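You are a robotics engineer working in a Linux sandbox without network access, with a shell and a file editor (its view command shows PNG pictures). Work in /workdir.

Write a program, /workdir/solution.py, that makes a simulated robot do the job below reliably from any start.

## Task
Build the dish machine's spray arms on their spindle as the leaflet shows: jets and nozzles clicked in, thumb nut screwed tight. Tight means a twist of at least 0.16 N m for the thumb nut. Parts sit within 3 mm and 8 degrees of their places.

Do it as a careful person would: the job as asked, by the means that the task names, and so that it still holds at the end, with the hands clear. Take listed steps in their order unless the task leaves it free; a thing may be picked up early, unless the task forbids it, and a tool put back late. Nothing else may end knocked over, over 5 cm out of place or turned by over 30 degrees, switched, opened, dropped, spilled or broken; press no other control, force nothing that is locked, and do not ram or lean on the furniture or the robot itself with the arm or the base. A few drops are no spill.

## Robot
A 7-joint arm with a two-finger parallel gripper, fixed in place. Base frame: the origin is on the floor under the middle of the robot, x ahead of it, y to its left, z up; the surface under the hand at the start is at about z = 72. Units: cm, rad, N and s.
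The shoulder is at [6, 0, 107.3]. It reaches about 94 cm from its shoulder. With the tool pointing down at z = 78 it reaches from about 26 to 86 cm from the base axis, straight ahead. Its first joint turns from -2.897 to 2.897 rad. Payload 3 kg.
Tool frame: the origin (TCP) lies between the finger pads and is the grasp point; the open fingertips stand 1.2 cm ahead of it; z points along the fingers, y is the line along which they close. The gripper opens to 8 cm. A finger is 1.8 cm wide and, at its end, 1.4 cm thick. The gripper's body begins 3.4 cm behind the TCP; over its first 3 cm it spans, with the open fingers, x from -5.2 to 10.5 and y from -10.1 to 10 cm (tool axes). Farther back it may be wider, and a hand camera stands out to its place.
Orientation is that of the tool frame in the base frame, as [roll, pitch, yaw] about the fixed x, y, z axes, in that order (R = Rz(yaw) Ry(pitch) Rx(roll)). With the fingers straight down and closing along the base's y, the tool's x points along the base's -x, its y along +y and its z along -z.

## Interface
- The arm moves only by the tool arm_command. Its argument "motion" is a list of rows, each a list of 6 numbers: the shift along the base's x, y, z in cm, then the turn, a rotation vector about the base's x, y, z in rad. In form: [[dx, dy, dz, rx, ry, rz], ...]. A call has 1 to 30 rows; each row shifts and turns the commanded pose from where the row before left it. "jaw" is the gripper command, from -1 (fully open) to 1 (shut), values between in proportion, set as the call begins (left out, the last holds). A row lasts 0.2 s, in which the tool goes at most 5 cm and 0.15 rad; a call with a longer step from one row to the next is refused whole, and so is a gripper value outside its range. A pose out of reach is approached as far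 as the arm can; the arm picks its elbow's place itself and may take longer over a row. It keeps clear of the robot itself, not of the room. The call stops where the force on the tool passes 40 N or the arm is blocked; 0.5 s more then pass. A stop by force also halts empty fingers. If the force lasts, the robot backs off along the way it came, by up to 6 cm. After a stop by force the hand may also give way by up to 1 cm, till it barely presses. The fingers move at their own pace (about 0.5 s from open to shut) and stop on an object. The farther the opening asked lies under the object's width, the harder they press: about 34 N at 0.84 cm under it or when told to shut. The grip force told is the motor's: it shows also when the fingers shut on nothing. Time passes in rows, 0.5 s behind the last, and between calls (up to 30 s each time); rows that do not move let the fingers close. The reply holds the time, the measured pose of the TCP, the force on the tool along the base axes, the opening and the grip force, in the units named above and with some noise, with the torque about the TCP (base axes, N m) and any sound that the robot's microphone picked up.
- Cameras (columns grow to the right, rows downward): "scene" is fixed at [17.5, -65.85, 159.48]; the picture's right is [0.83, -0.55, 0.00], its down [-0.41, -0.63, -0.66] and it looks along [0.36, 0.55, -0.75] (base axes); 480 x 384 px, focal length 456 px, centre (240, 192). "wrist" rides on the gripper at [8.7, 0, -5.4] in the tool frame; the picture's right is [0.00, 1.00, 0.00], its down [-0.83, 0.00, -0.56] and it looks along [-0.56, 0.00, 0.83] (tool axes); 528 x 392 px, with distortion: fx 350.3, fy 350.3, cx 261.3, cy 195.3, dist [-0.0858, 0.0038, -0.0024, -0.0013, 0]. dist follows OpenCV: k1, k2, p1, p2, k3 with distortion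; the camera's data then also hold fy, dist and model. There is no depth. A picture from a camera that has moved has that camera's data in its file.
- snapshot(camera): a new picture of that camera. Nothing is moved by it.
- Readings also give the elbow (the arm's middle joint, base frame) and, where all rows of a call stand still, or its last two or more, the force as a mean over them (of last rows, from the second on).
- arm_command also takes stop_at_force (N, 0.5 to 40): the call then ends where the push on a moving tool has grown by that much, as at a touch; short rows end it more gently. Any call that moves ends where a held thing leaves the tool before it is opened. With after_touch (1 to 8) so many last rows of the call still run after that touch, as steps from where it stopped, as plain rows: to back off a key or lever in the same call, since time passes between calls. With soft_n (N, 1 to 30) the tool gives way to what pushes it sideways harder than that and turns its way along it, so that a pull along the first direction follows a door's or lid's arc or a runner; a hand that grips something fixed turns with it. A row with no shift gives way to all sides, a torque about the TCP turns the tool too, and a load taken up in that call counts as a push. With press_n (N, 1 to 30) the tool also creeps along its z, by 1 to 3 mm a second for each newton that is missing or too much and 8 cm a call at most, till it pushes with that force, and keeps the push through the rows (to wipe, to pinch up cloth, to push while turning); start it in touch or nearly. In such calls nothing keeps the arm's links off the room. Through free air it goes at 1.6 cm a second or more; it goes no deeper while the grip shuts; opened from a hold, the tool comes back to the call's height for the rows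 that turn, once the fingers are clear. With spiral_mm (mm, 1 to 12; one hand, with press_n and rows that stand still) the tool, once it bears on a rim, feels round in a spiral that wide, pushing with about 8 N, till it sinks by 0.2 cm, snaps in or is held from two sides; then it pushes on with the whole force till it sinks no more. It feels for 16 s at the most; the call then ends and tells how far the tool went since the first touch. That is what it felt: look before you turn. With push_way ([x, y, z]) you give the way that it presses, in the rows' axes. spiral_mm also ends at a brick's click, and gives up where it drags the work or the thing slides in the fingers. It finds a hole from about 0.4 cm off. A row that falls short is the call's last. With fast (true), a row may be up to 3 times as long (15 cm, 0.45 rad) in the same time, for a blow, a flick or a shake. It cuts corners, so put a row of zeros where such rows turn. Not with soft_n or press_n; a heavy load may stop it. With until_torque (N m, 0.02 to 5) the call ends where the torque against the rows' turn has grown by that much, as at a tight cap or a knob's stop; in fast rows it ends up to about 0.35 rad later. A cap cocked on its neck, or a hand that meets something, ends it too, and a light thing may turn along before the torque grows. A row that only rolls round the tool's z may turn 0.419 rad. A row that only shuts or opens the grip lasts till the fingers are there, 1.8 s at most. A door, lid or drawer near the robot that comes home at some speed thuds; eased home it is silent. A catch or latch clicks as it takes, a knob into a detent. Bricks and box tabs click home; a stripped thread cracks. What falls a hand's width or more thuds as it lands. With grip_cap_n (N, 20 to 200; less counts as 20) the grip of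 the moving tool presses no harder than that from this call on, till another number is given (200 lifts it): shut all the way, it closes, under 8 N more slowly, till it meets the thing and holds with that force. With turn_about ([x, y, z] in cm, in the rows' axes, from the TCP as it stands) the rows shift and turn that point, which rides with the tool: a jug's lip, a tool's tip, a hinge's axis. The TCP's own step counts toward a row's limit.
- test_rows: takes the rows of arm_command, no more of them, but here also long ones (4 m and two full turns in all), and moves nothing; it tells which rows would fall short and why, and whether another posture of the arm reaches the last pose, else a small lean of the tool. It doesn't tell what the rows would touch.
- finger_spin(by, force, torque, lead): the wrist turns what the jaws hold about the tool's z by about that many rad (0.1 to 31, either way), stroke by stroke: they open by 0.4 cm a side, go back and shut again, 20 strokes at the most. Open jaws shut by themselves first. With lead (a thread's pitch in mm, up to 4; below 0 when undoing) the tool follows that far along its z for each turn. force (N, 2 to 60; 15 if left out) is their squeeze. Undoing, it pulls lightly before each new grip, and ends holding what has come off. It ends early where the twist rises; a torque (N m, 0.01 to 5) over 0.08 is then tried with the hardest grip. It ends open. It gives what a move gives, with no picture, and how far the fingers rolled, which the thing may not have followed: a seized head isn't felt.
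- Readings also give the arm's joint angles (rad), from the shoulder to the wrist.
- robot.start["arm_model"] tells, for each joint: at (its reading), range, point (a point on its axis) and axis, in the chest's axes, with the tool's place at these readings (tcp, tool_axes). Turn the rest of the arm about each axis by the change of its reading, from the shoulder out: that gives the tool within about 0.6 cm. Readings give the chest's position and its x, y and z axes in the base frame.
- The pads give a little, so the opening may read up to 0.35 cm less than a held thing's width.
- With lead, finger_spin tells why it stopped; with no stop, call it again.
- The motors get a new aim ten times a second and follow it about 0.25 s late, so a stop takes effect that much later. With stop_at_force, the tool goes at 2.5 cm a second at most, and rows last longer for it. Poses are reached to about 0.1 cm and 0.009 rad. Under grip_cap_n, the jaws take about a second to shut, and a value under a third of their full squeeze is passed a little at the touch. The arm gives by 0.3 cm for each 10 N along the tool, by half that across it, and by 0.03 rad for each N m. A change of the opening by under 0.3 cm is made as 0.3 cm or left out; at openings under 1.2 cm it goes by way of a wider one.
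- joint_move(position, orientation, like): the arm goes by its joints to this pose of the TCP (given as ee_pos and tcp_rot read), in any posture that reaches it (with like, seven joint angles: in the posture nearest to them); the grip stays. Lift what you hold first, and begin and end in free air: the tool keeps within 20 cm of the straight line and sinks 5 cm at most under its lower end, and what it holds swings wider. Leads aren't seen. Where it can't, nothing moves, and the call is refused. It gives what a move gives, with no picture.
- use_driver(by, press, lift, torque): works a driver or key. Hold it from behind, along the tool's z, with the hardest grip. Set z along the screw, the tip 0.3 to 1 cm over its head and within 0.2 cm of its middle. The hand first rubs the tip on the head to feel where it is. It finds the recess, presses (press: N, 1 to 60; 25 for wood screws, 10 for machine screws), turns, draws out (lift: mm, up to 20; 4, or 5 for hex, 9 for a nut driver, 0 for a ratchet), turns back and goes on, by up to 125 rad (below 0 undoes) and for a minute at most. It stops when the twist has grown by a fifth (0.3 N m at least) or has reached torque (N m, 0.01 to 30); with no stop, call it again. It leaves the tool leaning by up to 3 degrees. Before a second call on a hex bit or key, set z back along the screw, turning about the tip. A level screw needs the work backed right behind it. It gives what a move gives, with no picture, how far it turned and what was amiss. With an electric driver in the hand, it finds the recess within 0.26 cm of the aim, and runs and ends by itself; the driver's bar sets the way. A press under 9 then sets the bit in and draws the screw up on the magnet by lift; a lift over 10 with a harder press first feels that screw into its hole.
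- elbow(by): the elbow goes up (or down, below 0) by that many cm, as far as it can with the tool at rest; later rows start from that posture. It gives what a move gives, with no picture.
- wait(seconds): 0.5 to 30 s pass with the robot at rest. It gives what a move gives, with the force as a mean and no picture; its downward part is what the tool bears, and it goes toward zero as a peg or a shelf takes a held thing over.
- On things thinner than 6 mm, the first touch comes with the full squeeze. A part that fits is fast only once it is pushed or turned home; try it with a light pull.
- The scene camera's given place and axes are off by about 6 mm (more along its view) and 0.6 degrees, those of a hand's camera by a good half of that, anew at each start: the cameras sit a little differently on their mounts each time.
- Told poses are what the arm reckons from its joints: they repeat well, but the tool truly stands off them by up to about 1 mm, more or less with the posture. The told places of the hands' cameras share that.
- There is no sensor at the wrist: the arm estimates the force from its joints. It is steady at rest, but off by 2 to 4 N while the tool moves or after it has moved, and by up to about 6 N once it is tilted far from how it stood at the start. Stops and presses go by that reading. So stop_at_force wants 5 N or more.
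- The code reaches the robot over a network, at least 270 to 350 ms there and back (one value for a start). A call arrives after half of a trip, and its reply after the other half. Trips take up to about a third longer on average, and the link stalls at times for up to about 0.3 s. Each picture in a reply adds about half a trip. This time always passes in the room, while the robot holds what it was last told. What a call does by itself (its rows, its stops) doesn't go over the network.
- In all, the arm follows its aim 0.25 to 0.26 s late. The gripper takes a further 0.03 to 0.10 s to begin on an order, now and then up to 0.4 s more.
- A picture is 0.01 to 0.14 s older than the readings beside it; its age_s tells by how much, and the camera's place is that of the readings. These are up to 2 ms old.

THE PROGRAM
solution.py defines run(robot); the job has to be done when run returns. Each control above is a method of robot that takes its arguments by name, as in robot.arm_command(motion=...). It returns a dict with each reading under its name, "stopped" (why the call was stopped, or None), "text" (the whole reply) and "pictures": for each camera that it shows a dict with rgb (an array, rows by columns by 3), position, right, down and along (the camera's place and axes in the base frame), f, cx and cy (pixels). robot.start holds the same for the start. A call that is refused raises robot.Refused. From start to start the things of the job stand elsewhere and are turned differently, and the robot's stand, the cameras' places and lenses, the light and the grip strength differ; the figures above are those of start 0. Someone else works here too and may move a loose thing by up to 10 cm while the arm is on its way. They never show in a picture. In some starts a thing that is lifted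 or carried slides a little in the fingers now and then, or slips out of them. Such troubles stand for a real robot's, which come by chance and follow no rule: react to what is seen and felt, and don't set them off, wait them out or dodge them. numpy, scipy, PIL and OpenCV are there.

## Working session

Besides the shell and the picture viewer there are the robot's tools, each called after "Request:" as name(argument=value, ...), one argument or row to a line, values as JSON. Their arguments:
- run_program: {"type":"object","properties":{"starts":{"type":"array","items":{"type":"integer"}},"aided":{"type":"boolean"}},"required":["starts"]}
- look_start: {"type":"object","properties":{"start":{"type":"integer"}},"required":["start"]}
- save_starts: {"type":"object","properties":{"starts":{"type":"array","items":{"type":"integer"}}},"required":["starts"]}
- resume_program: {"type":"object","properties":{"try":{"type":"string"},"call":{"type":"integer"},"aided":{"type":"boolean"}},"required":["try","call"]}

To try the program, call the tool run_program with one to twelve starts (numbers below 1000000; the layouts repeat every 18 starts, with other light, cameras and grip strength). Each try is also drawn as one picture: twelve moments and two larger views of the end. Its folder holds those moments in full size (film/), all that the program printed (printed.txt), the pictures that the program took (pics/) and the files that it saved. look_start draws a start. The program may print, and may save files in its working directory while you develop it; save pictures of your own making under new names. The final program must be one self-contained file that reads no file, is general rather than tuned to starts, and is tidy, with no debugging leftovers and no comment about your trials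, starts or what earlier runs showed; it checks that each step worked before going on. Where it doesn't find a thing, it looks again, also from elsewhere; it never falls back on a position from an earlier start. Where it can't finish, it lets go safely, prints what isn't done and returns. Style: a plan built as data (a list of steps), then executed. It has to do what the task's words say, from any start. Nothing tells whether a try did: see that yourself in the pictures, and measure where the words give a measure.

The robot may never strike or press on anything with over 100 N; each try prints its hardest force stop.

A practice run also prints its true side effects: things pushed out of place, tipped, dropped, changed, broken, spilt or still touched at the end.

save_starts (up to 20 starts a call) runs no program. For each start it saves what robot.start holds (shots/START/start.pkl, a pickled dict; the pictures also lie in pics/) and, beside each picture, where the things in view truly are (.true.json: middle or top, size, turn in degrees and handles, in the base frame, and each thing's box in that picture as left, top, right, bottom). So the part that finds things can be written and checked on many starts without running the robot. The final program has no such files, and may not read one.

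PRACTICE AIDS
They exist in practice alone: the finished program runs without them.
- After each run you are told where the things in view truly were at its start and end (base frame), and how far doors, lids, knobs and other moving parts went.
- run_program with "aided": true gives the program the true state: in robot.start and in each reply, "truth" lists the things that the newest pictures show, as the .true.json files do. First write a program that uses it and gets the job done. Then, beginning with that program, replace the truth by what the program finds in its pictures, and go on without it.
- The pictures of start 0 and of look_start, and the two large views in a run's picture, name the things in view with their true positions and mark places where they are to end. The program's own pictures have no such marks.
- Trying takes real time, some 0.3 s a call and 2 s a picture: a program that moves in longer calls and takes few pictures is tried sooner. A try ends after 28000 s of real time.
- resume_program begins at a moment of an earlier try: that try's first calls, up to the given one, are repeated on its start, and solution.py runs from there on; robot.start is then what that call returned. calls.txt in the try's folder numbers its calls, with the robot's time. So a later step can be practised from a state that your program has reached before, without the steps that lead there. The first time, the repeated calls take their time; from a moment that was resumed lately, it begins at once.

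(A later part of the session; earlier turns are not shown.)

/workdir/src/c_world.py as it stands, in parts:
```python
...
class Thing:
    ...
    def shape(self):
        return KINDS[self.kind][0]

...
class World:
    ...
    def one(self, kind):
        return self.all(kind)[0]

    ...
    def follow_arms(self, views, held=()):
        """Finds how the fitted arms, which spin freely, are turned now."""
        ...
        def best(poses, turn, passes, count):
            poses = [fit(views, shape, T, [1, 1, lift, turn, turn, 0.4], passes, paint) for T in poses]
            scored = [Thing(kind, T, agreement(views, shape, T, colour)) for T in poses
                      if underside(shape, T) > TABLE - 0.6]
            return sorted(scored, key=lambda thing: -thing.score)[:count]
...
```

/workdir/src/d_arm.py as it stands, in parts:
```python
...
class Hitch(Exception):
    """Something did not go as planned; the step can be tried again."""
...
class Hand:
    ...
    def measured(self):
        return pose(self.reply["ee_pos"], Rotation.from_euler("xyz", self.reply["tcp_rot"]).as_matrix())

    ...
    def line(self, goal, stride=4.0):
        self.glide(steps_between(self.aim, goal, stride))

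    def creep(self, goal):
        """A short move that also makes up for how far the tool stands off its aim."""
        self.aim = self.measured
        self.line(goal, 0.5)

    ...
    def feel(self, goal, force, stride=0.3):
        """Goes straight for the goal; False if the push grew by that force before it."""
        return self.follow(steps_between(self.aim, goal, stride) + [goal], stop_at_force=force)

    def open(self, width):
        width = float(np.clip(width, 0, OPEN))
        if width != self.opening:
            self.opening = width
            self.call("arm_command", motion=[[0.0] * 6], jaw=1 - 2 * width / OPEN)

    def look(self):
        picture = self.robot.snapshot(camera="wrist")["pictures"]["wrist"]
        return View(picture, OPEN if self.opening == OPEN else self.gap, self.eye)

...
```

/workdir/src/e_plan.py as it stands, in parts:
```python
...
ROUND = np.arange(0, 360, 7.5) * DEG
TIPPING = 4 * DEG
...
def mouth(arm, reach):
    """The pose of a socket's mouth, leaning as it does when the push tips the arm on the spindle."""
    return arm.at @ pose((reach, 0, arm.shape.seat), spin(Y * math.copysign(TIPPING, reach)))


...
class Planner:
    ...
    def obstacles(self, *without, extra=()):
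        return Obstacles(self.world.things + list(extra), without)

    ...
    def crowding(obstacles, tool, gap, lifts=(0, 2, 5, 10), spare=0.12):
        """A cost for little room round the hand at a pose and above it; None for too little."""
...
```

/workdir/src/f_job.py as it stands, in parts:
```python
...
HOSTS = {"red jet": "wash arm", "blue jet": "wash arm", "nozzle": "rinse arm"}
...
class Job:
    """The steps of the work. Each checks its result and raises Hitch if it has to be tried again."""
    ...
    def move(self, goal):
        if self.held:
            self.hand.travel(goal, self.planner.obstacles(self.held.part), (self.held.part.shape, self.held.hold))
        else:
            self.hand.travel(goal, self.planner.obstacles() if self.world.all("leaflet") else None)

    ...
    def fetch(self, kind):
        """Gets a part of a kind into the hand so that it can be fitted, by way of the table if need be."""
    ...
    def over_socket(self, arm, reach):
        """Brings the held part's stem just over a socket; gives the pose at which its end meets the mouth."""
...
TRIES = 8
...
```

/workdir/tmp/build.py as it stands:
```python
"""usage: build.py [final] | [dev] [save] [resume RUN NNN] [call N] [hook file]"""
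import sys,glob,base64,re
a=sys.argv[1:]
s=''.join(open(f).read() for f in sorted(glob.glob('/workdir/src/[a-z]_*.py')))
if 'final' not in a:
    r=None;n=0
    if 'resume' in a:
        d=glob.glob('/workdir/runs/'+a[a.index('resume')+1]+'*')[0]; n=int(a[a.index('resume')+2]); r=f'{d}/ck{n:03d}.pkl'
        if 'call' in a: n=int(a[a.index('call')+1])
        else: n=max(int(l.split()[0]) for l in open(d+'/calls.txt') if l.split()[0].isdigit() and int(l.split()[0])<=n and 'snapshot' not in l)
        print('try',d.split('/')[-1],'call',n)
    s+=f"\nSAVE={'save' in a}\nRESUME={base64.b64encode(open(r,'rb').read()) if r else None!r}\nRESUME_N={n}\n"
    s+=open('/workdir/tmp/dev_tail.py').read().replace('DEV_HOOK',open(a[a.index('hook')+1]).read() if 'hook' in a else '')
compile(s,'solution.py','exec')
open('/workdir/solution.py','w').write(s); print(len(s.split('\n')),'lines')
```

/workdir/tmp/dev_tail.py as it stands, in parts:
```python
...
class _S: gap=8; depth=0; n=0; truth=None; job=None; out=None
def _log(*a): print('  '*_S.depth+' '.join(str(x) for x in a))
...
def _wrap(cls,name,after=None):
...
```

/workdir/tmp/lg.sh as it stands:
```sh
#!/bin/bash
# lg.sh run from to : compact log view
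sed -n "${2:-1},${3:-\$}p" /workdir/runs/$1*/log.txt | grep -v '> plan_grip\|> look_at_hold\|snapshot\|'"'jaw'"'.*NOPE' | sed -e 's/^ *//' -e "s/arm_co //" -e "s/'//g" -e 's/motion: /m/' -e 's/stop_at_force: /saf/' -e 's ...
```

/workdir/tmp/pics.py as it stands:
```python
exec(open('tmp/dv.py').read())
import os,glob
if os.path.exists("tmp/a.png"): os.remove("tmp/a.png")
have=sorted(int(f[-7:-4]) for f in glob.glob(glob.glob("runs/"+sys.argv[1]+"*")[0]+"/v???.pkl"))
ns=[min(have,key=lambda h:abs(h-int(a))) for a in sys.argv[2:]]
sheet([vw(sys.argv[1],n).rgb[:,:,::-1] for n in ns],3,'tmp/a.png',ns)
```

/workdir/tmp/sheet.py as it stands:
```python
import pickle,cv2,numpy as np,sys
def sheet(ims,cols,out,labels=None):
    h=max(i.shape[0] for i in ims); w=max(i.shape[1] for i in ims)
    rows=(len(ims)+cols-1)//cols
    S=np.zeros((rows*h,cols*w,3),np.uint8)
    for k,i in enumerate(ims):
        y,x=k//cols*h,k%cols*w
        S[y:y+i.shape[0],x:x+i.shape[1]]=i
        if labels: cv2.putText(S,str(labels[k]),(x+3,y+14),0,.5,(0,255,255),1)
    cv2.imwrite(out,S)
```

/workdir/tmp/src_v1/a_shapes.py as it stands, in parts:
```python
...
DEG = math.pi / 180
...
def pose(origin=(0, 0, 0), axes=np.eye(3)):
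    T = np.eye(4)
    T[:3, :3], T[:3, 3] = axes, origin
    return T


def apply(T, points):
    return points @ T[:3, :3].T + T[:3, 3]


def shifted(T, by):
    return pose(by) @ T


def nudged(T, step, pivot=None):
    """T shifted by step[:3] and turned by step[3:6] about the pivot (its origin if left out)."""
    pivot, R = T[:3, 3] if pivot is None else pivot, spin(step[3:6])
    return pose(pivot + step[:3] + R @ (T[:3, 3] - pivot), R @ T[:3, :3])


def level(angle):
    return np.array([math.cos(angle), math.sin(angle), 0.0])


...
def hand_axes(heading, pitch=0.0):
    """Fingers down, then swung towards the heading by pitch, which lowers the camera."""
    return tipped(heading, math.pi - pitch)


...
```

```bash
cd /workdir && grep "TEST\|^second" runs/022_start26/log.txt | sed -e 's/^ *TEST 11 //' -e 's/ t4 / /g' -e 's/ r11.[01]//g' -e 's/z8//g' | cut -c1-200 | head -48
```

```text
(0, 0) steps D=0.44 3.7 t3 a0 y-134 | 3.5 t2 a1 y-134 | 3.3 t2 a2 y-134 | 3.2 t2 a3 y-134 | 3.0 t2 a4 y-134 | 2.9 t2 a4 y-134 | 2.8 t2 a4 y-134 | 2.8 t2 a4 y-134 | 2.7 t2 a4 y-134 | 2.7 t2 a4 y-134 | 
(0, 0.15) steps D=0.28 4.0 t6 a0 y-134 r11.2 | 3.6 t7 a0 y-134 | 3.5 t7 a1 y-134 | 3.4 t7 a2 y-134 | 3.2 t7 a3 y-134 | 3.0 t7 a4 y-134 | 2.9 t7 a4 y-134 | 2.8 t7 a4 y-134 | 2.7 t7 a5 y-134 | 2.7 t7 a5
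(0, -0.15) steps D=0.54 3.9 t6 a0 y-134 | 3.7 t6 a0 y-134 r11.2 | 3.6 t6 a0 y-134 r11.2 | 3.4 t6 a1 y-134 r11.2 | 3.3 t8 a0 y-143 | 3.2 t8 a0 y-143 | 3.0 t8 a1 y-143 | 2.8 t8 a2 y-143 | 2.7 t8 a2 y-14
(0.15, 0) steps D=0.51 4.0 t7 a0 y-142 r11.3 | 3.6 t7 a0 y-142 r11.4 | 3.5 t7 a1 y-142 r11.4 | 3.3 t7 a2 y-142 r11.4 | 3.2 t7 a2 y-142 r11.4 | 3.0 t7 a3 y-142 r11.3 | 2.9 t14 a4 y-142 r11.3 | 2.9 t14 
(-0.15, 0) steps D=0.36 3.9 t6 a0 y-142 | 3.7 t3 a0 y-142 r10.9 | 3.6 t2 a1 y-142 | 3.5 t2 a1 y-142 | 3.3 t2 a2 y-142 | 3.2 t2 a3 y-142 | 3.0 t2 a4 y-142 | 2.9 t2 a4 y-142 | 2.8 t2 a4 y-142 | 2.7 t2 a
(0, 0) slow D=0.00 4.0 t2 a0 y-142 r11.3 | 2.9 t7 a4 y-140
(0, 0.15) slow D=0.59 4.0 t6 a0 y-140 r11.2 | 2.4 t8 a4 y-132
(0, -0.15) slow D=0.00 3.9 t6 a0 y-132 | 3.0 t6 a4 y-140
(0.15, 0) slow D=0.29 3.9 t6 a0 y-140 r11.4 | 2.7 t12 a4 y-140 r11.3
second nozzle in the rinse arm: the nozzle has slid in the fingers
(0, 0) steps D=0.21 3.7 t3 a0 y-127 | 3.4 t3 a2 y-127 | 3.3 t3 a2 y-126 | 3.2 t3 a3 y-126 | 3.0 t3 a4 y-127 | 2.9 t3 a4 y-127 | 2.8 t3 a4 y-127 | 2.7 t3 a4 y-126 | 2.6 t3 a5 y-126 | 2.6 t3 a5 y-126 | 
(0, 0.15) steps D=0.25 3.6 t3 a0 y-126 | 3.5 t3 a1 y-126 | 3.3 t3 a2 y-126 | 3.2 t3 a3 y-126 | 3.1 t3 a4 y-126 | 2.9 t3 a4 y-126 | 2.8 t3 a4 y-126 | 2.7 t3 a4 y-126 | 2.7 a5 y-126 | 2.6 a5 y-126 | 2.5
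(0, -0.15) steps D=0.66 3.7 t5 a1 y-143 r10.7 | 3.5 t5 a0 y-143 r10.6 | 3.3 t5 a0 y-143 r10.6 | 3.2 t5 a0 y-143 r10.6 | 3.1 t5 a0 y-143 r10.6 | 2.9 t5 a0 y-143 r10.6 | 2.7 t5 a0 y-143 r10.6 | 2.6 t5 a
(0.15, 0) steps D=0.70 3.7 a0 y-143 r11.2 | 3.5 t9 a0 y-154 r10.9 | 3.4 t9 a0 y-154 r10.9 | 3.2 t9 a0 y-154 r10.9 | 3.1 t9 a0 y-154 r10.9 | 2.9 t9 a0 y-154 r10.9 | 2.8 t9 a0 y-154 r10.9 | 2.6 t9 a1 y-
(-0.15, 0) steps D=0.33 3.7 t2 a0 y-154 | 3.5 t2 a1 y-154 | 3.4 t3 a2 y-154 r10.9 | 3.2 t3 a3 y-154 r10.9 | 3.1 t3 a4 y-154 r10.9 | 3.0 t3 a4 y-154 r10.9 | 2.9 t3 a4 y-154 r10.9 | 2.8 t3 a4 y-154 r10.
(0, 0) slow D=-0.19 3.7 a0 y-154 | 2.9 a4 y-155
(0, 0.15) slow D=-0.10 3.8 t5 a0 y-155 | 2.9 t5 a4 y-153
(0, -0.15) slow D=-0.14 3.8 t5 a0 y-153 r11.3 | 2.9 t9 a5 y-155 r11.2
(0.15, 0) slow D=-0.12 3.6 t6 a1 y-155 | 2.7 t7 a5 y-155
(-0.15, 0) slow D=-0.02 3.7 t2 a0 y-154 r10.8 | 2.7 t6 a5 y-155 r10.9
second nozzle in the rinse arm: the nozzle has slid in the fingers
(0, 0) steps D=0.55 3.7 t3 a0 y-155 | 3.5 t6 a1 y-157 | 3.3 t6 a2 y-157 | 3.2 t7 a3 y-150 | 3.0 t7 a4 y-150 | 3.0 t7 a4 y-150 | 2.9 t7 a5 y-150 | 2.8 t7 a5 y-150 | 2.7 t7 a5 y-149 | 2.7 t7 a5 y-150 | 
second nozzle in the rinse arm: the nozzle has slid in the fingers
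(0, 0) steps D=0.78 3.7 a1 y-149 | 3.5 t5 a0 y-163 r10.8 | 3.3 t5 a0 y-163 r10.8 | 3.2 t5 a0 y-163 r10.8 | 3.0 t5 a0 y-163 r10.8 | 2.8 t5 a0 y-163 r10.8 | 2.7 t5 a0 y-163 r10.8 | 2.5 t5 a1 y-163 r10.8
(0, 0.15) steps D=0.08 3.7 a0 y-162 r11.2 | 3.5 t5 a1 y-155 | 3.3 t5 a2 y-155 | 3.2 t5 a3 y-155 | 3.1 t5 a4 y-155 | 3.0 t5 a4 y-155 | 2.9 t5 a5 y-155 | 2.8 t5 a5 y-155 r10.9 | 2.8 t5 a5 y-155 r10.9 | 
(0, -0.15) steps D=1.42 3.8 t5 a4 y-155 | 3.7 t5 a0 y-155 r11.2 | 3.5 t5 a0 y-155 | 3.4 t5 a0 y-177 r10.3 | 3.2 t5 a0 y-177 r10.3 | 3.1 t5 a0 y-177 r10.3 | 2.9 t5 a0 y-177 r10.3 | 2.8 t5 a0 y-177 r10.
(0.15, 0) steps D=0.33 3.8 a0 y-177 r11.2 | 3.6 a0 y-177 r11.3 | 3.4 a1 y-177 r11.3 | 3.3 a2 y-177 r11.3 | 3.1 a3 y-177 r11.3 | 3.0 a4 y-177 r11.3 | 2.8 a4 y-178 r11.2 | 2.8 t10 a5 y-178 r11.2 | 2.7 t
(-0.15, 0) steps D=0.35 3.8 t5 a0 y-178 | 3.6 t3 a1 y-178 | 3.5 t3 a1 y-178 | 3.3 t2 a2 y-178 | 3.1 t2 a3 y-178 | 3.0 t2 a4 y-178 | 2.9 t2 a4 y-178 | 2.8 t2 a5 y-178 | 2.7 t2 a5 y-178 | 2.6 t2 a5 y-17
(0, 0) slow D=-0.07 3.8 t2 a0 y-178 r11.2 | 2.9 t6 a4 y178 r11.2
(0, 0.15) slow D=0.10 3.8 t5 a0 y178 r11.2 | 2.7 t6 a5 y178
(0, -0.15) slow D=-0.20 3.9 t5 a0 y178 r11.2 | 3.1 t5 a3 y170
second nozzle in the rinse arm: the nozzle has slid in the fingers
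(0, 0) steps D=0.09 3.8 a0 y170 r11.2 | 3.5 t10 a1 y170 | 3.4 t10 a1 y170 | 3.2 t7 a3 y173 | 3.1 t7 a3 y173 | 3.0 t7 a4 y173 | 2.9 t7 a4 y173 | 2.8 t7 a5 y173 | 2.8 t7 a5 y173 | 2.8 t5 a5 y172 | 2.9 t
second nozzle in the rinse arm: the nozzle has slid in the fingers
(0, 0) steps D=0.16 3.7 a1 y173 r11.2 | 3.5 t7 a1 y175 | 3.3 t7 a2 y175 | 3.2 t7 a3 y175 | 3.0 t7 a4 y175 | 2.9 t7 a4 y175 | 2.9 t7 a5 y175 | 2.8 t7 a5 y175 | 2.8 t7 a5 y175 | 2.7 t6 a6 y175 | 2.8 t5 
(0, 0.15) steps D=0.35 3.9 t5 a1 y175 r11.2 | 3.7 t5 a1 y175 r11.3 | 3.6 t5 a1 y175 r11.4 | 3.4 t5 a1 y175 r11.3 | 3.3 t5 a2 y175 r11.3 | 3.1 t5 a3 y175 r11.3 | 3.0 t5 a3 y175 r11.3 | 2.9 t11 a4 y176 
(0, -0.15) steps D=-0.02 3.8 t3 a0 y177 r11.2 | 3.6 t3 a0 y177 | 3.4 t3 a2 y177 | 3.3 t3 a2 y177 | 3.1 t3 a3 y177 | 3.0 t3 a4 y177 | 2.9 t3 a4 y177 | 2.8 t3 a5 y176 | 2.8 t3 a5 y177 | 2.7 t3 a6 y176 |
(0.15, 0) steps D=0.12 3.9 t3 a1 y177 r11.4 | 3.6 t3 a1 y177 r11.4 | 3.4 t3 a1 y177 r11.3 | 3.3 t3 a2 y177 r11.3 | 3.1 t3 a3 y177 r11.3 | 3.0 t3 a4 y177 r11.3 | 2.9 t3 a4 y177 r11.3 | 2.8 t3 a5 y177 r
(-0.15, 0) steps D=0.29 3.9 a1 y176 | 3.6 t3 a1 y176 | 3.4 t3 a1 y176 | 3.3 t3 a2 y176 | 3.1 t3 a3 y176 | 3.0 t3 a4 y176 | 2.9 t3 a4 y176 | 2.8 t3 a5 y176 | 2.8 t3 a5 y176 | 2.7 t3 a5 y176 | 2.8 t5 a4
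(0, 0) slow D=0.33 4.1 a0 y177 r11.3 | 2.7 t3 a5 y176
(0, 0.15) slow D=0.20 4.1 t6 a0 y177 | 2.9 t3 a4 y-180
(0, -0.15) slow D=-0.03 3.9 t2 a0 y-180 r11.2 | 2.9 a4 y177
(0.15, 0) slow D=0.12 3.9 t3 a0 y177 r11.3 | 2.8 t8 a4 y177
(-0.15, 0) slow D=0.18 3.9 t9 a0 y177 r10.9 | 2.7 t3 a5 y177
second nozzle in the rinse arm: the nozzle has slid in the fingers
second nozzle in the rinse arm: the arm did not get through: stopped in row 5: the held thing left the tool; the commanded pose is now the measured one
(0, 0) steps D=0.41 3.7 t5 a0 y177 r11.2 | 3.3 t5 a2 y177 | 3.2 t5 a3 y177 | 3.1 t5 a4 y177 | 3.0 t5 a4 y177 | 2.8 t5 a4 y177 | 2.7 t5 a5 y177 | 2.7 t5 a5 y177 | 2.6 t5 a5 y177 | 2.5 t5 a5 y177 | 2.4 
second nozzle in the rinse arm: the nozzle has slid in the fingers
```

```bash
cd /workdir && export OMP_NUM_THREADS=1; cat > tmp/hk2.py <<'E'
def _st(self):
    self.hand.look(); p=self.hand.measured[:3,3]
    n=min([x for x in _S.truth if x['name']=='rinse nozzle'],key=lambda x:norm(p-x['centre']))
    a=[x for x in _S.truth if x['name']=='rinse arm'][0]
    y=a['yaw']*DEG; v=np.array(n['centre'])-a['centre']
    self.tan=v@level(y+math.pi/2); self.nt=n['tilt']
    self.deep=83.67-n['centre'][2]-a['tilt']*DEG*(abs(v@level(y))-1.4)
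    return f"z{n['centre'][2]} t{n['tilt']} a{a['tilt']} y{a['yaw']:.0f} r{abs(v@level(y)):.2f} tan{self.tan:.2f} in{self.deep:.2f} F{self.hand.reply['contact_force'][2]}"
def _t(self,tag): _log('TRUTH',tag,_st(self))
def plug(self,kind,reach):
    hand, world = self.hand, self.world
    arm = world.one(HOSTS[kind])
    held=self.fetch(kind); part=held.part; stem=-part.shape.low[2]
    tool=self.over_socket(arm,reach); sink=TIPPING*abs(reach)
    hand.heard=''
    for f in (13,17):
        hand.feel(shifted(tool,-Z*(stem+sink+1.2)),f,.1); _t(self,f'feel{f} D={(tool-hand.measured)[2,3]-sink:.2f}')
        if abs(self.tan)>.2: break
    if abs(self.tan)>.2 or self.deep<.25 or self.nt>8:
        hand.line(shifted(hand.aim,Z*(tool[2,3]+1-hand.aim[2,3])),.15); self.misses+=4
        raise Hitch('miss')
    up=nudged(hand.measured,np.r_[0,0,0,-arm.at[:3,1]*math.copysign(TIPPING,reach)],apply(arm.at,X*math.copysign(1.4,reach)))
    hand.line(up,.1); _t(self,'level')
    hand.open(hand.gap+.45); _t(self,'loose')
    hand.open(hand.gap+.8); _t(self,'open')
    self.held=None
    hand.line(shifted(hand.aim,Z*2.5),.5); _t(self,'up')
    part.at, part.host, part.fitted = arm.at @ pose((reach, 0, arm.shape.seat+.4)), arm, True
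    hand.open(0)
    def plan():
        top=mouth(arm,reach)@pose(Z*(part.shape.high[2]+.4+1.15))
        tools=[top@pose(axes=hand_axes(h,0)) for h in ROUND[::2]]
        ob=self.planner.obstacles(part)
        f=self.planner.best(tools,np.zeros(len(tools)),lambda i:self.planner.crowding(ob,tools[i],0,(0,2,5),-.3),24)
        return tools[f[1]]
    if 'snap' not in hand.heard and self.nt<30:
        self.move(shifted(plan(),Z*3)); world.follow_arms([hand.look()])
        t=plan(); hand.line(shifted(t,Z*.5)); hand.aim=hand.measured; _t(self,'over')
        for f in (8,14,20,26,34):
            hand.feel(shifted(t,-Z*3.2),f,.13); _t(self,f'push{f} {hand.heard}')
            if 'snap' in hand.heard: break
        hand.creep(shifted(t,Z*3)); _t(self,'end')
    part.at=arm.at @ pose((reach, 0, arm.shape.seat))
Job.plug=plug; _wrap(Job,'plug')
PLAN=PLAN[:15]; TRIES=4
E
python tmp/build.py save resume 017_start26 273 hook tmp/hk2.py
```

```text
try 017_start26 call 272
2191 lines
```

Request:
resume_program(
  try="017_start26",
  call=272,
  aided=true,
)

```text
start 26: the program ran to its end; ended at 1003 s after 200 calls; force stops 1, the hardest at 40 N; side effects: none; picture: runs/023_start26/film.png
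truly, at the start (base frame, cm): arm bearing middle [49.8, 19.1, 72.5], turned 116.0 degrees; wash arm middle [62.7, 5.8, 73.2], turned -170.0 degrees; arm spacer middle [71.7, 15.9, 73.1], turned -65.0 degrees; rinse arm middle [44.5, -27.8, 73.0], turned 64.0 degrees; thrust washer middle [65.3, -31.0, 74.8], turned -90.0 degrees; red jet middle [51.4, 36.7, 73.0], turned 42.0 degrees; blue jet middle [64.4, 38.8, 73.0], turned 125.0 degrees; blue jet middle [76.4, 20.6, 73.0], turned 175.0 degrees; red jet middle [54.1, -2.5, 73.0], turned 149.0 degrees; rinse nozzle middle [54.8, -7.7, 72.7], turned -125.0 degrees; rinse nozzle middle [70.7, -14.3, 72.7], turned 0.0 degrees; rinse nozzle middle [78.0, -21.4, 72.7], turned -86.0 degrees; rinse nozzle middle [72.7, -33.6, 72.7], turned 71.0 degrees; thumb nut middle [68.4, -39.9, 72.8], turned -30.0 degrees
truly, at the end (base frame, cm): arm bearing middle [66.5, -1.0, 76.0], turned 67.0 degrees; wash arm middle [66.5, -1.0, 77.7], turned 134.0 degrees; arm spacer middle [66.5, -0.9, 80.0], turned -69.0 degrees; rinse arm middle [66.6, -1.0, 82.1], turned -132.0 degrees; thrust washer middle [65.3, -31.0, 74.8], turned -90.0 degrees; red jet middle [75.2, -9.9, 78.6], turned -127.0 degrees; blue jet middle [61.9, 3.7, 78.6], turned -136.0 degrees; blue jet middle [71.0, -5.6, 78.6], turned -129.0 degrees; red jet middle [57.8, 8.0, 78.6], turned 149.0 degrees; rinse nozzle middle [76.8, -11.5, 72.8], turned -163.0 degrees; rinse nozzle middle [60.3, -8.0, 83.2], turned 143.0 degrees; rinse nozzle middle [73.9, 7.2, 83.0], turned 71.0 degrees; rinse nozzle middle [62.9, -5.1, 82.9], turned 134.0 degrees; thumb nut middle [68.4, -39.9, 72.8], turned -30.0 degrees; nozzle rack middle [62.5, -27.0, 73.3], turned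 -90.0 degrees; spray arm leaflet middle [91.4, -9.9, 85.3], turned -87.0 degrees
second nozzle in the rinse arm: miss
third nozzle in the rinse arm: the arm did not get through: stopped in row 4: the held thing left the tool; th
fourth nozzle in the rinse arm: miss
The spray arms are built.
```

```bash
cd /workdir && W=130 tmp/lg.sh 023_start26 | grep "TRUTH\|=====\|HITCH\|= over_socket" | sed -e 's/TRUTH //' -e 's/after call.*//' -e 's/ERR.*rel/rel/'
```

```text
===== step 12 second nozzle in the rinse arm 
= over_socket [70.13 3.63 84.33] head=129 pitch=-85 rel=76 (1.0s)
feel13 D=-0.14 z83.2 t4 a4 y-135 r5.59 tan-0.07 in0.18 F3.1
feel17 D=0.67 z82.8 t10 a4 y-135 r5.52 tan0.14 in0.58 F3.3
!! HITCH plug miss
===== step 12 second nozzle in the rinse arm 
= over_socket [70.08 3.57 84.37] head=129 pitch=-85 rel=77 (0.9s)
feel13 D=0.13 z83.0 t4 a4 y-134 r5.59 tan0.03 in0.38 F1.0
feel17 D=0.36 z83.0 t5 a4 y-133 r5.52 tan0.05 in0.38 F3.3
level z83.3 t3 a1 y-132 r5.59 tan0.08 in0.30 F-1.9
loose z83.4 t8 a0 y-132 r5.37 tan0.14 in0.27 F-0.3
open z83.4 t8 a0 y-132 r5.37 tan0.14 in0.27 F-0.4
up z83.4 t8 a0 y-132 r5.37 tan0.14 in0.27 F0.4
over z83.4 t8 a0 y-132 r5.37 tan0.14 in0.27 F0.7
push8 z83.1 t11 a4 y-131 r5.37 tan0.23 in0.29 F2.7
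push14 z83.0 t13 a4 y-131 r5.45 tan0.17 in0.39 F3.4
push20 z83.0 t16 a4 y-131 r5.51 tan0.24 in0.38 F4.0
push26 z83.0 t17 a4 y-131 r5.58 tan0.32 in0.38 F5.5
push34 z82.9 t19 a5 y-132 r5.65 tan0.30 in0.40 F9.6
end z83.3 t16 a0 y-131 r5.50 tan0.38 in0.37 F0.8
===== step 13 third nozzle in the rinse arm 
!! HITCH over_socket the arm did not get through: stopped in row 4: the held thing left the tool; the commanded pose is now the me
!! HITCH plug the arm did not get through: stopped in row 4: the held thing left the tool; the commanded pose is now the measured 
===== step 13 third nozzle in the rinse arm 
= over_socket [73.66 7.99 84.27] head=101 pitch=-88 rel=49 (0.8s)
feel13 D=0.23 z82.4 t5 a5 y-131 r10.91 tan0.05 in0.44 F5.7
feel17 D=0.76 z82.1 t6 a5 y-131 r10.90 tan0.20 in0.74 F5.5
level z82.8 t8 a1 y-131 r10.90 tan0.20 in0.70 F0.8
loose z82.3 t7 a4 y-131 r10.90 tan0.20 in0.71 F-0.2
open z82.3 t7 a4 y-131 r10.90 tan0.20 in0.71 F-0.2
up z82.3 t7 a4 y-131 r10.90 tan0.20 in0.71 F-0.5
===== step 14 fourth nozzle in the rinse arm 
= over_socket [58.85 -9.74 84.4 ] head=-131 pitch=-88 rel=0 (0.9s)
feel13 D=-0.05 z82.9 t4 a5 y-135 r10.96 tan0.78 in-0.06 F7.6
!! HITCH plug miss
===== step 14 fourth nozzle in the rinse arm 
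= over_socket [58.1 -9.2 84.29] head=-135 pitch=-89 rel=1 (1.3s)
feel13 D=0.05 z82.7 t5 a5 y-135 r11.10 tan-0.07 in0.12 F6.5
feel17 D=0.81 z82.4 t4 a5 y-135 r10.89 tan-0.14 in0.44 F10.6
level z83.1 t8 a1 y-135 r10.82 tan-0.07 in0.41 F3.3
loose z83.3 t10 a1 y-135 r10.82 tan-0.07 in0.21 F3.6
open z83.4 t10 a0 y-135 r10.82 tan-0.21 in0.27 F3.4
up z83.4 t10 a0 y-135 r10.82 tan-0.21 in0.27 F2.2
over z83.4 t10 a0 y-135 r10.82 tan-0.21 in0.27 F1.1
push8 heard: thud z82.7 t10 a4 y-135 r10.75 tan-0.00 in0.32 F1.4
push14 heard: thud z82.5 t10 a5 y-134 r10.82 tan-0.12 in0.35 F7.3
push20 heard: thud z82.5 t12 a5 y-133 r10.75 tan-0.09 in0.35 F7.4
push26 heard: thud z82.5 t13 a5 y-133 r10.76 tan0.05 in0.35 F9.0
push34 heard: thud z82.6 t86 a4 y-131 r9.49 tan-0.10 in0.51 F2.8
end z83.2 t90 a0 y-132 r9.42 tan0.00 in0.47 F0.3
```

```bash
cd /workdir && export OMP_NUM_THREADS=1
grep -n -B1 "TRUTH" runs/023_start26/log.txt | grep -o "#[0-9]* snapshot\|TRUTH [a-z0-9]*" | paste - - | awk '{printf "%s:%s ",$1,$4}'; grep -A30 "step 14" runs/017_start21/log.txt | grep "follow_arms" | sed -e 's/wash arm s=[^;]*;//' | head -5 | cut -c1-150
```

```text
#291:feel13 #293:feel17 #320:feel13 #322:feel17 #324:level #326:loose #328:open #330:up #336:over #338:push8 #340:push14 #342:push20 #344:push26 #346:push34 #348:end #381:feel13 #383:feel17 #386:level #388:loose #390:open #392:up #417:feel13 #444:feel13 #446:feel17 #449:level #451:loose #453:open #455:up #460:over #462:push8 #464:push14 #466:push20 #468:push26 #470:push34 #472:end     = follow_arms  rinse arm s=0.55 yaw=26.9 | err=[-0.03 -0.03 -0.18] ttilt=3 tyaw=-153.0 (0.0s)
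    = follow_arms  rinse arm s=0.55 yaw=26.9 | err=[-0.03 -0.03 -0.18] ttilt=3 tyaw=-153.0 (0.0s)
    = follow_arms  rinse arm s=0.52 yaw=25.5 | err=[ 0.   -0.   -0.11] ttilt=3 tyaw=-153.0 (0.4s)
    = follow_arms  rinse arm s=0.56 yaw=25.5 | err=[-0.03 -0.03 -0.11] ttilt=3 tyaw=-153.0 (0.5s)
    = follow_arms  rinse arm s=0.58 yaw=25.4 | err=[ 0.1   0.03 -0.05] ttilt=0 tyaw=-155.0 (0.1s)
```

```bash
cd /workdir && export OMP_NUM_THREADS=1; python tmp/pics.py 023_start26 322 330 336 417 446 460 && echo ok
```

```text
ok
```

View /workdir/tmp/a.png

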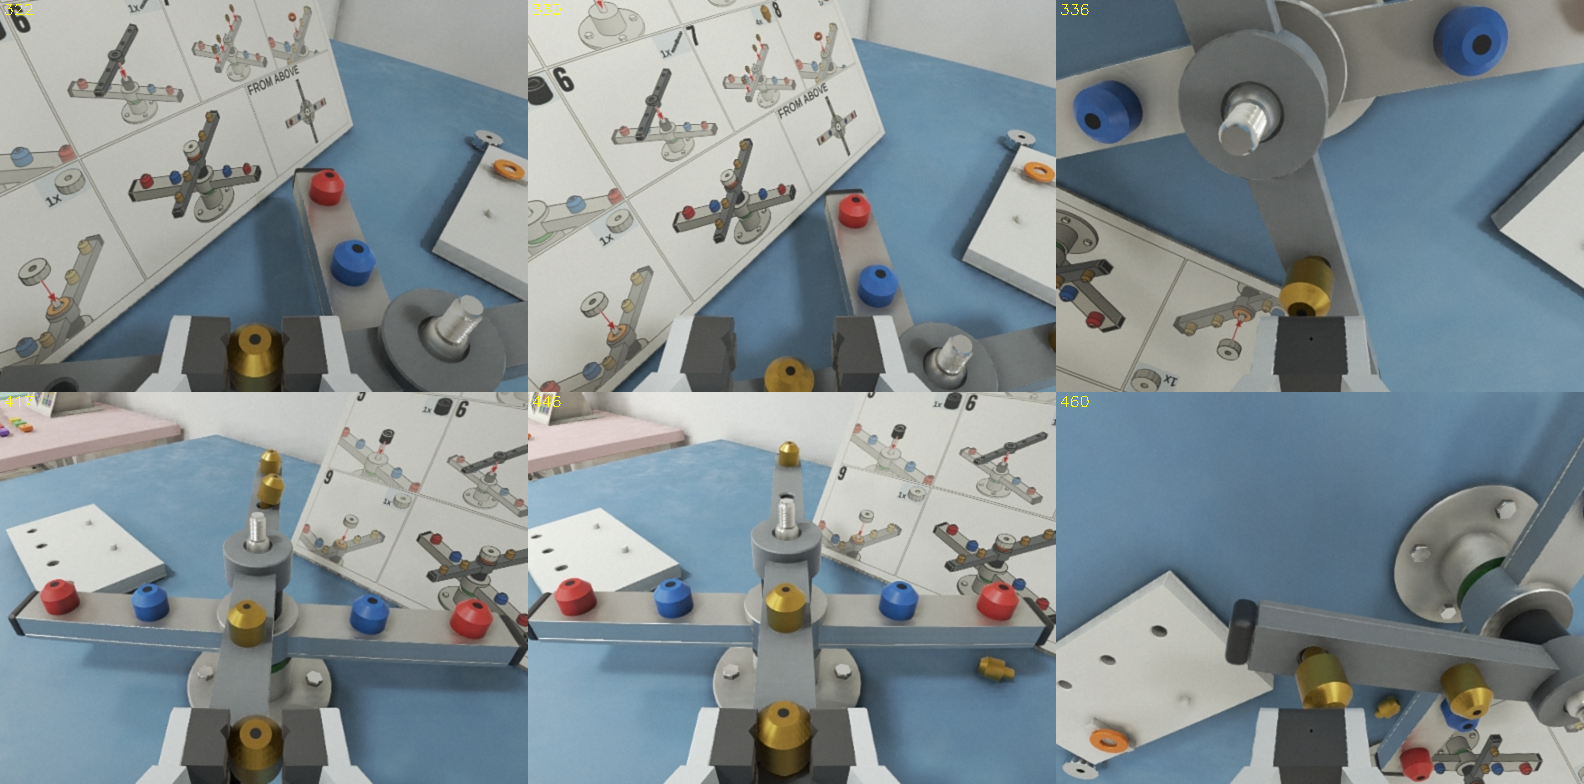

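```bash
cd /workdir && sed -n '/^class View/,/^def fit_held/p' src/b_vision.py | grep -v "^$" | sed -n '1,400p' | awk '/def (layer|paint|colour|tint)/{skip=1} /^def |^class |    def (without|frames|project|hidden|shows|visible)/{skip=0} !skip' | head -190
```

```text
class View:
    """One picture of the wrist camera."""
    def __init__(self, picture, gap, eye):
        self.eye, self.gap = eye, gap
        left, _, right = np.linalg.svd(np.c_[picture["right"], picture["down"], picture["along"]])
        self.tool = pose(picture["position"], left @ right) @ inv(MOUNT)
        self.focus = np.array([picture["f"], picture.get("fy", picture["f"])])
        self.centre = np.array([picture["cx"], picture["cy"]])
        self.dist = picture.get("dist", np.zeros(5))
        self.size = np.array(picture["rgb"].shape[1::-1])
        smooth = cv2.GaussianBlur(picture["rgb"].astype("f4"), (0, 0), 0.7)
        self.tones = 16 * np.sqrt(smooth + 4)
        logs = np.log(smooth + 8)
        self.chroma, self.light = logs[..., [0, 2]] - logs[..., 1:2], logs.max(-1)
        self.free = np.ones(self.light.shape, "f4")
        self.layers = {}
    @property
    def camera(self):
        return self.tool @ self.eye.mount
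    def pixels(self, points):
        """Where points given in the camera's frame fall in the picture."""
        xy = np.clip(points[..., :2] / np.maximum(points[..., 2:], 0.1), -1.3, 1.3)
        x, y = xy[..., 0], xy[..., 1]
        k1, k2, p1, p2, k3 = self.dist
        r2 = x * x + y * y
        gain = 1 + r2 * (k1 + r2 * (k2 + r2 * k3))
        return self.centre + self.focus * np.stack([x * gain + 2 * p1 * x * y + p2 * (r2 + 2 * x * x),
                                                    y * gain + 2 * p2 * x * y + p1 * (r2 + 2 * y * y)], -1)
    def project(self, points):
        return self.pixels(apply(inv(self.camera), points))
    def frames(self, pixels, margin=3):
        inside = ((pixels > margin) & (pixels < self.size - 1 - margin)).all(-1)
        return inside & (lookup(self.free, pixels) > 0.5) if len(pixels) else inside
    def behind_fingers(self, points, margin=0.06):
        """Whether a finger stands between the camera and points given in the camera's frame."""
        origin, rays = self.eye.mount[:3, 3], points @ self.eye.mount[:3, :3].T
        boxes = finger_boxes(self.gap) + np.array([[-margin], [margin]])
        cuts = (boxes - origin) / (rays[:, None, None] + 1e-9)
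        enter, leave = cuts.min(2).max(-1), cuts.max(2).min(-1)
        return ((enter < leave) & (enter < 1)).any(1)
    def shows(self, points, margin=3):
        local = apply(inv(self.camera), np.atleast_2d(points))
        return self.frames(self.pixels(local), margin) & ~self.behind_fingers(local)
    def without(self, things):
        """The same picture with some things blotted out."""
        view = copy.copy(self)
        view.free = self.free.copy()
        for thing in things:
            for lump in (lump for solid in thing.shape.solids for lump in solid.lumps):
                points = apply(inv(self.camera) @ thing.at, lump)
                if (points[:, 2] > 1).any():
                    blot(view.free, self.pixels(points[points[:, 2] > 1]), 3)
        return view
    def contour(self, shape, T):
        """A shape's visible edges: their points, pixels, normals in the picture, and which are outline."""
        rows, outline = shape.edges(inv(T)[:3, 3])
        points = apply(T, rows[:, 0])
        pixels = self.pixels(points)
        way, out = [self.pixels(points + 0.02 * rows[:, k] @ T[:3, :3].T) - pixels for k in (1, 2)]
        normals = unit(way[:, ::-1] * (1, -1))
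        normals *= np.where((normals * out).sum(1) < 0, -1, 1)[:, None]
        keep = self.frames(pixels) & (shape.on_fingers | ~self.behind_fingers(points))
        return rows[keep, 0], pixels[keep], normals[keep], outline[keep]
    def search(self, pixels, normals, reach, colour=None):
        """The likeliest edge along each normal: its offset in pixels and its contrast.
        With a colour, only an edge where that colour ends counts.
        """
        steps = np.arange(-reach - 1.5, reach + 1.6, 0.5)
        line = pixels[:, None] + normals[:, None] * steps[:, None]
        beside = normals[:, None, ::-1] * (0.8, -0.8)
        image = self.layer(colour) if colour else self.tones
        profile = sum(lookup(image, line + k * beside) for k in (-1, 0, 1)) / 3
        drop = profile[:, :-2] - profile[:, 2:]
        slope = 60 * np.maximum(drop, 0) if colour else norm(drop, axis=2)
        before, here, after = slope[:, :-2], slope[:, 1:-1], slope[:, 2:]
        merit = (here >= before) * (here > after) * np.sqrt(here) * np.exp(-1.2 * (steps[2:-2] / reach) ** 2)
        best = np.arange(len(pixels)), merit.argmax(1)
        fine = 0.25 * (before - after)[best] / np.minimum((before + after - 2 * here)[best], -1e-6)
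        return steps[2:-2][best[1]] + np.clip(fine, -0.3, 0.3), here[best] * (merit[best] > 0)
def adjust(sights, slack, passes, colour=None):
    """Finds the numbers x that lay shapes on their edges in the pictures.
    A sight is (view, shape, place), where place(x) is the shape's pose before the camera.
    slack tells how far each number may be from 0. A pass is (reach in cm, by colour or not).
    """
    slack = np.asarray(slack, float)
    x = np.zeros(len(slack))
    for reach, by_colour in passes:
        ties = []
        for view, shape, place in sights:
            T = place(x)
            points, pixels, normals, outline = view.contour(shape, T)
            if by_colour:
                points, pixels, normals = points[outline], pixels[outline], normals[outline]
            if len(points) > 3:
                span = max(1.5, round(reach * view.focus[0] / norm(apply(T, shape.middle))))
                offsets, contrast = view.search(pixels, normals, span, colour if by_colour else None)
                ties.append((view, place, points, normals, (pixels * normals).sum(1) + offsets,
                             np.c_[ramp(contrast, 3, 14), np.full(len(points), 0.25 * span + 0.1)]))
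        if not ties:
            break
        def misses(numbers):
            return np.concatenate([(view.pixels(apply(place(numbers), points)) * normals).sum(1) - wanted
                                   for view, place, points, normals, wanted, _ in ties])
        trust, scale = np.concatenate([tie[-1] for tie in ties]).T
        miss = misses(x)
        slopes = np.array([misses(x + 1e-4 * e) - miss for e in np.eye(len(x))]).T / 1e-4
        step = np.zeros(len(x))
        for _ in range(4):
            weights = trust / (1 + ((miss + slopes @ step) / scale) ** 2) / (1 + scale) ** 2
            step = -np.linalg.solve(slopes.T * weights @ slopes + np.diag(slack ** -2),
                                    slopes.T * weights @ miss + x / slack ** 2)
        x = x + step
    return x
def edge_score(views, shape, T):
    """The share of a shape's edges that the pictures show, from 0 to 1."""
    found = []
    for view in views:
        _, pixels, normals, _ = view.contour(shape, inv(view.camera) @ T)
        if len(pixels) > 3:
            offsets, contrast = view.search(pixels, normals, 2)
            found.extend(ramp(contrast, 3, 10) * np.exp(-(offsets / 1.3) ** 2))
    return sum(found) / (len(found) + 5)
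def paint_score(views, shape, T, colour):
    """How well a shape's silhouette and the patch of its colour cover each other, from 0 to 1."""
    ticks = np.linspace(-1.15, 1.15, 28) * shape.reach
    grid = np.stack(np.meshgrid(ticks, ticks), -1).reshape(-1, 2)
    grid, both, either = grid[norm(grid, axis=1) < ticks[-1]], 0, 1
    for view in views:
        local = inv(view.camera) @ T
        middle = apply(local, shape.middle)
        sideways = unit(np.cross(middle, Y))
        points = middle + grid @ np.array([sideways, unit(np.cross(middle, sideways))])
        pixels = view.pixels(points)
        seen = view.frames(pixels) & ~view.behind_fingers(points)
        inside = shape.holds(apply(inv(local), points[:, None] + unit(points)[:, None] * ticks[2:-2, None])).any(1)
        paint = lookup(view.layer(colour), pixels)
        both, either = both + (inside * paint)[seen].sum(), either + np.maximum(inside, paint)[seen].sum()
    return both / either
def bore_score(views, T):
    """How clearly the nut shows a dark hole in a plain face, from 0 to 1."""
    scores, around = [], np.array([level(k * math.pi / 8) for k in range(16)])
    for view in views:
        facing = unit(apply(inv(T), view.camera[:3, 3]))[2]
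        if abs(facing) > 0.4:
            hole, face = [lookup(view.light, view.project(apply(T, radius * around + Z * height)))
                          for radius, height in ([(0.2, 1.6), (1.1, 1.6)] if facing > 0 else [(0.2, 0), (1.35, 0.4)])]
            scores.append(ramp(np.median(face) - hole.mean(), 0.05, 0.3) * ramp(face.std(), 0.25, 0.1))
    return sum(scores) / (len(scores) + 0.3)
def agreement(views, shape, T, colour):
    """How well the pictures bear out a shape at a pose, from 0 to 1."""
    edges = edge_score(views, shape, T)
    if shape is NUT:
        return 0.75 * edges + 0.25 * bore_score(views, T)
    return edges if colour == "grey" else (edges + paint_score(views, shape, T, colour)) / 2
ROUGH = [(0.9, True), (0.6, True), (0.35, True)]
FINE = [(0.25, False), (0.15, False), (0.08, False), (0.06, False)]
def fit(views, shape, T, slack, passes, colour=None):
    """The pose near T that suits the pictures; slack is for a shift and a turn in base axes."""
    pivot = apply(T, shape.middle)
    sights = [(view, shape, lambda x, back=inv(view.camera): back @ nudged(T, x, pivot)) for view in views]
    return nudged(T, adjust(sights, slack, passes, colour), pivot)
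def fit_held(view, shape, hold):
```

```bash
cd /workdir && sed -n '/^class Thing/,/def map_table/p' src/c_world.py | grep -v "^$" | head -110; sed -n '/def recognise/,$p' src/c_world.py; cat tmp/dv.py | sed -n '1,60p' | cut -c1-170 | grep -A7 "def vw\|def ck\|def load"
```

```text
class Thing:
    kind: str
    at: np.ndarray
    score: float = 0.0
    fitted: bool = False
    host: "Thing" = None
    rest: float = TABLE
    studied: bool = False
    @property
    def shape(self):
        return KINDS[self.kind][0]
    @property
    def colour(self):
        return KINDS[self.kind][1]
    @property
    def middle(self):
        return apply(self.at, self.shape.middle)
    @property
    def small(self):
        return self.shape.reach < 3
class Canvas:
    """Pictures laid together as a map seen from above, at a height that may vary over the map."""
    CELL = 0.25
    def __init__(self, views, height):
        self.views = views
        spread = np.array([(x, y, 1) for x in (-0.8, 0.8) for y in (-0.6, 0.6)])
        rays = [(view.camera[:3, 3], spread @ view.camera[:3, :3].T) for view in views]
        feet = np.concatenate([eye + ray * (eye[2] - TABLE) / np.maximum(-ray[:, 2:], 0.6) for eye, ray in rays])
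        self.origin = np.floor(feet.min(0)[:2])
        xy = np.stack(np.meshgrid(*[np.arange(a, b, self.CELL) for a, b in zip(self.origin, feet.max(0))]), -1)
        self.points = np.dstack([xy, height(xy) if callable(height) else np.full(xy.shape[:2], height)])
        self.pixels = [view.project(self.points).astype("f4") for view in views]
        self.nearness = [(30 / norm(self.points - view.camera[:3, 3], axis=-1)) ** 4 for view in views]
    def layer(self, name, hide=()):
        """The map of a colour, with the things in hide left out, and where it was seen at all."""
        total, weight = 0, 0
        for view, pixels, nearness in zip(self.views, self.pixels, self.nearness):
            counts = lookup(view.layer("clear") * view.without(hide).free, pixels) * nearness
            total, weight = total + counts * lookup(view.layer(name), pixels), weight + counts
        return (total / (weight + 1e-3)).astype("f4"), weight > 0.01
    def peaks(self, image, least, apart):
        """Places where the image is highest, best first."""
        size = 2 * int(apart / self.CELL) + 1
        image = image + np.linspace(0, 1e-3, image.size, dtype="f4").reshape(image.shape)
        tops = (image >= cv2.dilate(image, np.ones((size, size)))) & (image > least)
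        return self.points[tops][np.argsort(-image[tops])]
    def stencil_match(self, image, shape, reach, headings):
        """The pose at which the image is most set within a flat shape and most clear around it."""
        ticks = np.arange(-reach, reach + 0.01, self.CELL)
        grid = np.stack(np.meshgrid(ticks, ticks, [0.3]), -1)[:, :, 0]
        best = (-1, None)
        for heading in headings:
            local = grid @ spin(Z * heading)
            inner = shape.holds(local).astype("f4")
            around = cv2.dilate(inner, np.ones((13, 13))) - cv2.dilate(inner, np.ones((3, 3)))
            if shape is LEAFLET_FOOT:
                around *= (local[..., 0] < 1.5) * np.where(abs(local[..., 1]) > shape.high[1], 5, 1)
            score = cv2.filter2D(image, -1, inner / inner.sum() - around / around.sum())
            spot = np.unravel_index(score.argmax(), score.shape)
            if score[spot] > best[0]:
                best = (score[spot], pose((*self.points[spot][:2], TABLE), spin(Z * heading)))
        return best
def nearest_views(views, point, count=4):
    """The pictures that show a small thing at this point whole, nearest first."""
    spread = point + 1.3 * np.array([X, -X, Y, -Y])
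    showing = [view for view in views if view.shows(spread).all()]
    return sorted(showing, key=lambda view: norm(view.camera[:3, 3] - point))[:count]
def guesses(shape):
    """The ways in which a small part may have come to rest."""
    tilts = (0, 40, 90) if shape.two_faced else (0, 45, 90, 135, 180)
    return [tipped(k * math.pi / 4, tilt * DEG) for tilt in tilts for k in range(8 if tilt % 180 else 1)]
def underside(shape, T):
    return apply(T, shape.skin)[:, 2].min()
def at_rest(shape, T, floor=TABLE):
    """The pose of rest on a flat top that is nearest to T."""
    tilt = 90 * DEG if shape in (JET, NOZZLE) else round(tilt_of(T) / (90 * DEG)) * 90 * DEG
    hinge = level(bearing(T[:3, 2]) + math.pi / 2)
    T = nudged(T, np.r_[0, 0, 0, hinge * (tilt - tilt_of(T))], apply(T, shape.middle))
    return shifted(T, Z * (floor - underside(shape, T)))
class World:
    """The things that have been found, and the part of the table that is known to be bare."""
    SURE = 0.45
    def __init__(self):
        self.things = []
        self.bare = np.zeros((0, 2))
        self.last_seen = None
    def all(self, kind):
        return [thing for thing in self.things if thing.kind == kind]
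    def one(self, kind):
        return self.all(kind)[0]
    def loose(self, kind):
        return [thing for thing in self.all(kind) if not thing.fitted]
    def fitted(self):
        return [thing for thing in self.things if thing.fitted]
    def lose(self, thing, near):
        self.things.remove(thing)
        self.last_seen = np.r_[near[:2], TABLE]
    def arms(self):
        return [thing for thing in self.fitted() if thing.shape.sockets]
    def riders(self, arm):
        return [thing for thing in self.things if thing.host is arm]
    def place(self, thing, at):
        """Notes a thing's new pose, and that of the parts fitted to it."""
        change = at @ inv(thing.at)
        for rider in self.riders(thing) + [thing]:
            rider.at = change @ rider.at
    @contextlib.contextmanager
    def supposing(self, moves):
        """For a while, takes things to be at other poses."""
        before = [(thing, thing.at) for thing in self.things]
    def recognise(self, thing, views):
        """Sets a loose thing's pose by new pictures; False if they don't show it where it was."""
        views = [view.without(self.fitted()) for view in views]
        if thing.small:
            found = self.identify(views, thing.kind, thing.middle, thing.at)
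        else:
            at = fit(views, thing.shape, thing.at, [1, 1, 0.1, 0.01, 0.01, 0.1], ROUGH[1:] + FINE, thing.colour)
            found = Thing(thing.kind, at, edge_score(views, thing.shape, at))
        if found is None or found.score < self.SURE or norm(found.middle - thing.middle) > 2.5:
            return False
        thing.at, thing.score = found.at, found.score
        return True

    def follow_arms(self, views, held=()):
        """Finds how the fitted arms, which spin freely, are turned now."""
        centre = self.one("spindle").at[:3, 3]
        views = [view.without(held) for view in views if view.frames(view.project(centre[None] + 7 * Z), -150)[0]]
        for arm in sorted(self.arms() if views else [], key=lambda thing: -thing.rest):
            above = [thing for thing in self.fitted() if thing.at[2, 3] > arm.at[2, 3] + 0.1]
            clear = [view.without(above) for view in views]

            def refined(at):
                at = fit(clear, arm.shape, at, [0.1, 0.1, 0.08, 0.004, 0.004, 0.1], [(0.5, False)] + FINE)
                return edge_score(clear, arm.shape, at), at

            def filled(at):
                return sum(paint_score(views, rider.shape, at @ inv(arm.at) @ rider.at, rider.colour)
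                           for rider in self.riders(arm))
            heading = bearing(arm.at[:3, 0])
            turned = [pose((*centre[:2], arm.rest), spin(Z * (heading + turn * DEG))) for turn in range(-90, 90, 2)]
            arm.score, at = refined(turned[45])
            if arm.score < 0.5:
                turned.sort(key=lambda at: -edge_score(views, arm.shape, at))
                arm.score, at = max([(arm.score + 0.08, at)] + [refined(at) for at in turned[:4]],
                                    key=lambda found: found[0])
            if norm(turn_between(arm.at, at)) > 20 * DEG and filled(at @ HALF_TURN) > filled(at) + 0.4:
                at = at @ HALF_TURN
            if arm.score > 0.35:
                self.place(arm, at)

    def identify(self, views, kind, seed, known=None):
        """The best pose of a small part near the seed, out of all the ways it may lie."""
        shape, colour, _ = KINDS[kind]
        views = nearest_views(views, seed)
        if not views:
            return None
        paint = None if kind == "nut" else colour
        rough = [(reach, bool(paint)) for reach, _ in ROUGH]
        floor = self.ground(seed[None, :2])[0]
        starts = [] if known is None else [known]
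        for axes in guesses(shape):
            T = pose(seed - axes @ shape.middle, axes)
            starts.append(shifted(T, Z * (floor - underside(shape, T))))
        lift = 0.8 if len(views) > 1 else 0.1

        def best(poses, turn, passes, count):
            poses = [fit(views, shape, T, [1, 1, lift, turn, turn, 0.4], passes, paint) for T in poses]
            scored = [Thing(kind, T, agreement(views, shape, T, colour)) for T in poses
                      if underside(shape, T) > TABLE - 0.6]
            return sorted(scored, key=lambda thing: -thing.score)[:count]
        likely = best(starts, 0.05, rough + FINE[:1], 4)
        return next(iter(best([thing.at for thing in likely], 0.2, FINE, 1)), None)
def load(f,eye):
    d=pickle.load(open(f,'rb')); v=View(d['pic'],8. if d['gap']>7.8 else d['gap'],eye); v.d=d; v.rgb=d['pic']['rgb']; return v
def overlay(v,items,centre=None,half=60,s=4,gamma=1,dots=True):
    if centre is None: centre=v.project(apply(items[0][1],items[0][0].middle))
    hw=np.array([half,half] if np.isscalar(half) else half)
    M=np.array([[s,0,s*(hw[0]-centre[0])],[0,s,s*(hw[1]-centre[1])]],float)
    im=cv2.warpAffine(np.ascontiguousarray(v.rgb[:,:,::-1]),M,(int(2*hw[0]*s),int(2*hw[1]*s)),flags=cv2.INTER_CUBIC)
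    im=(255*(im/255.)**gamma).astype('u1')
--
def ck(run,n):
    """latest checkpoint at or before call n -> (state, eye)"""
    f=[f for f in sorted(glob.glob(rdir(run)+'/ck*.pkl')) if int(f[-7:-4])<=n][-1]
    i,st,eye,aim,op=_revive(pickle.load(open(f,'rb')),{}); return st,eye
def vw(run,n,eye=None): return load(f'{rdir(run)}/v{n:03d}.pkl',eye or ck(run,n)[1])
```

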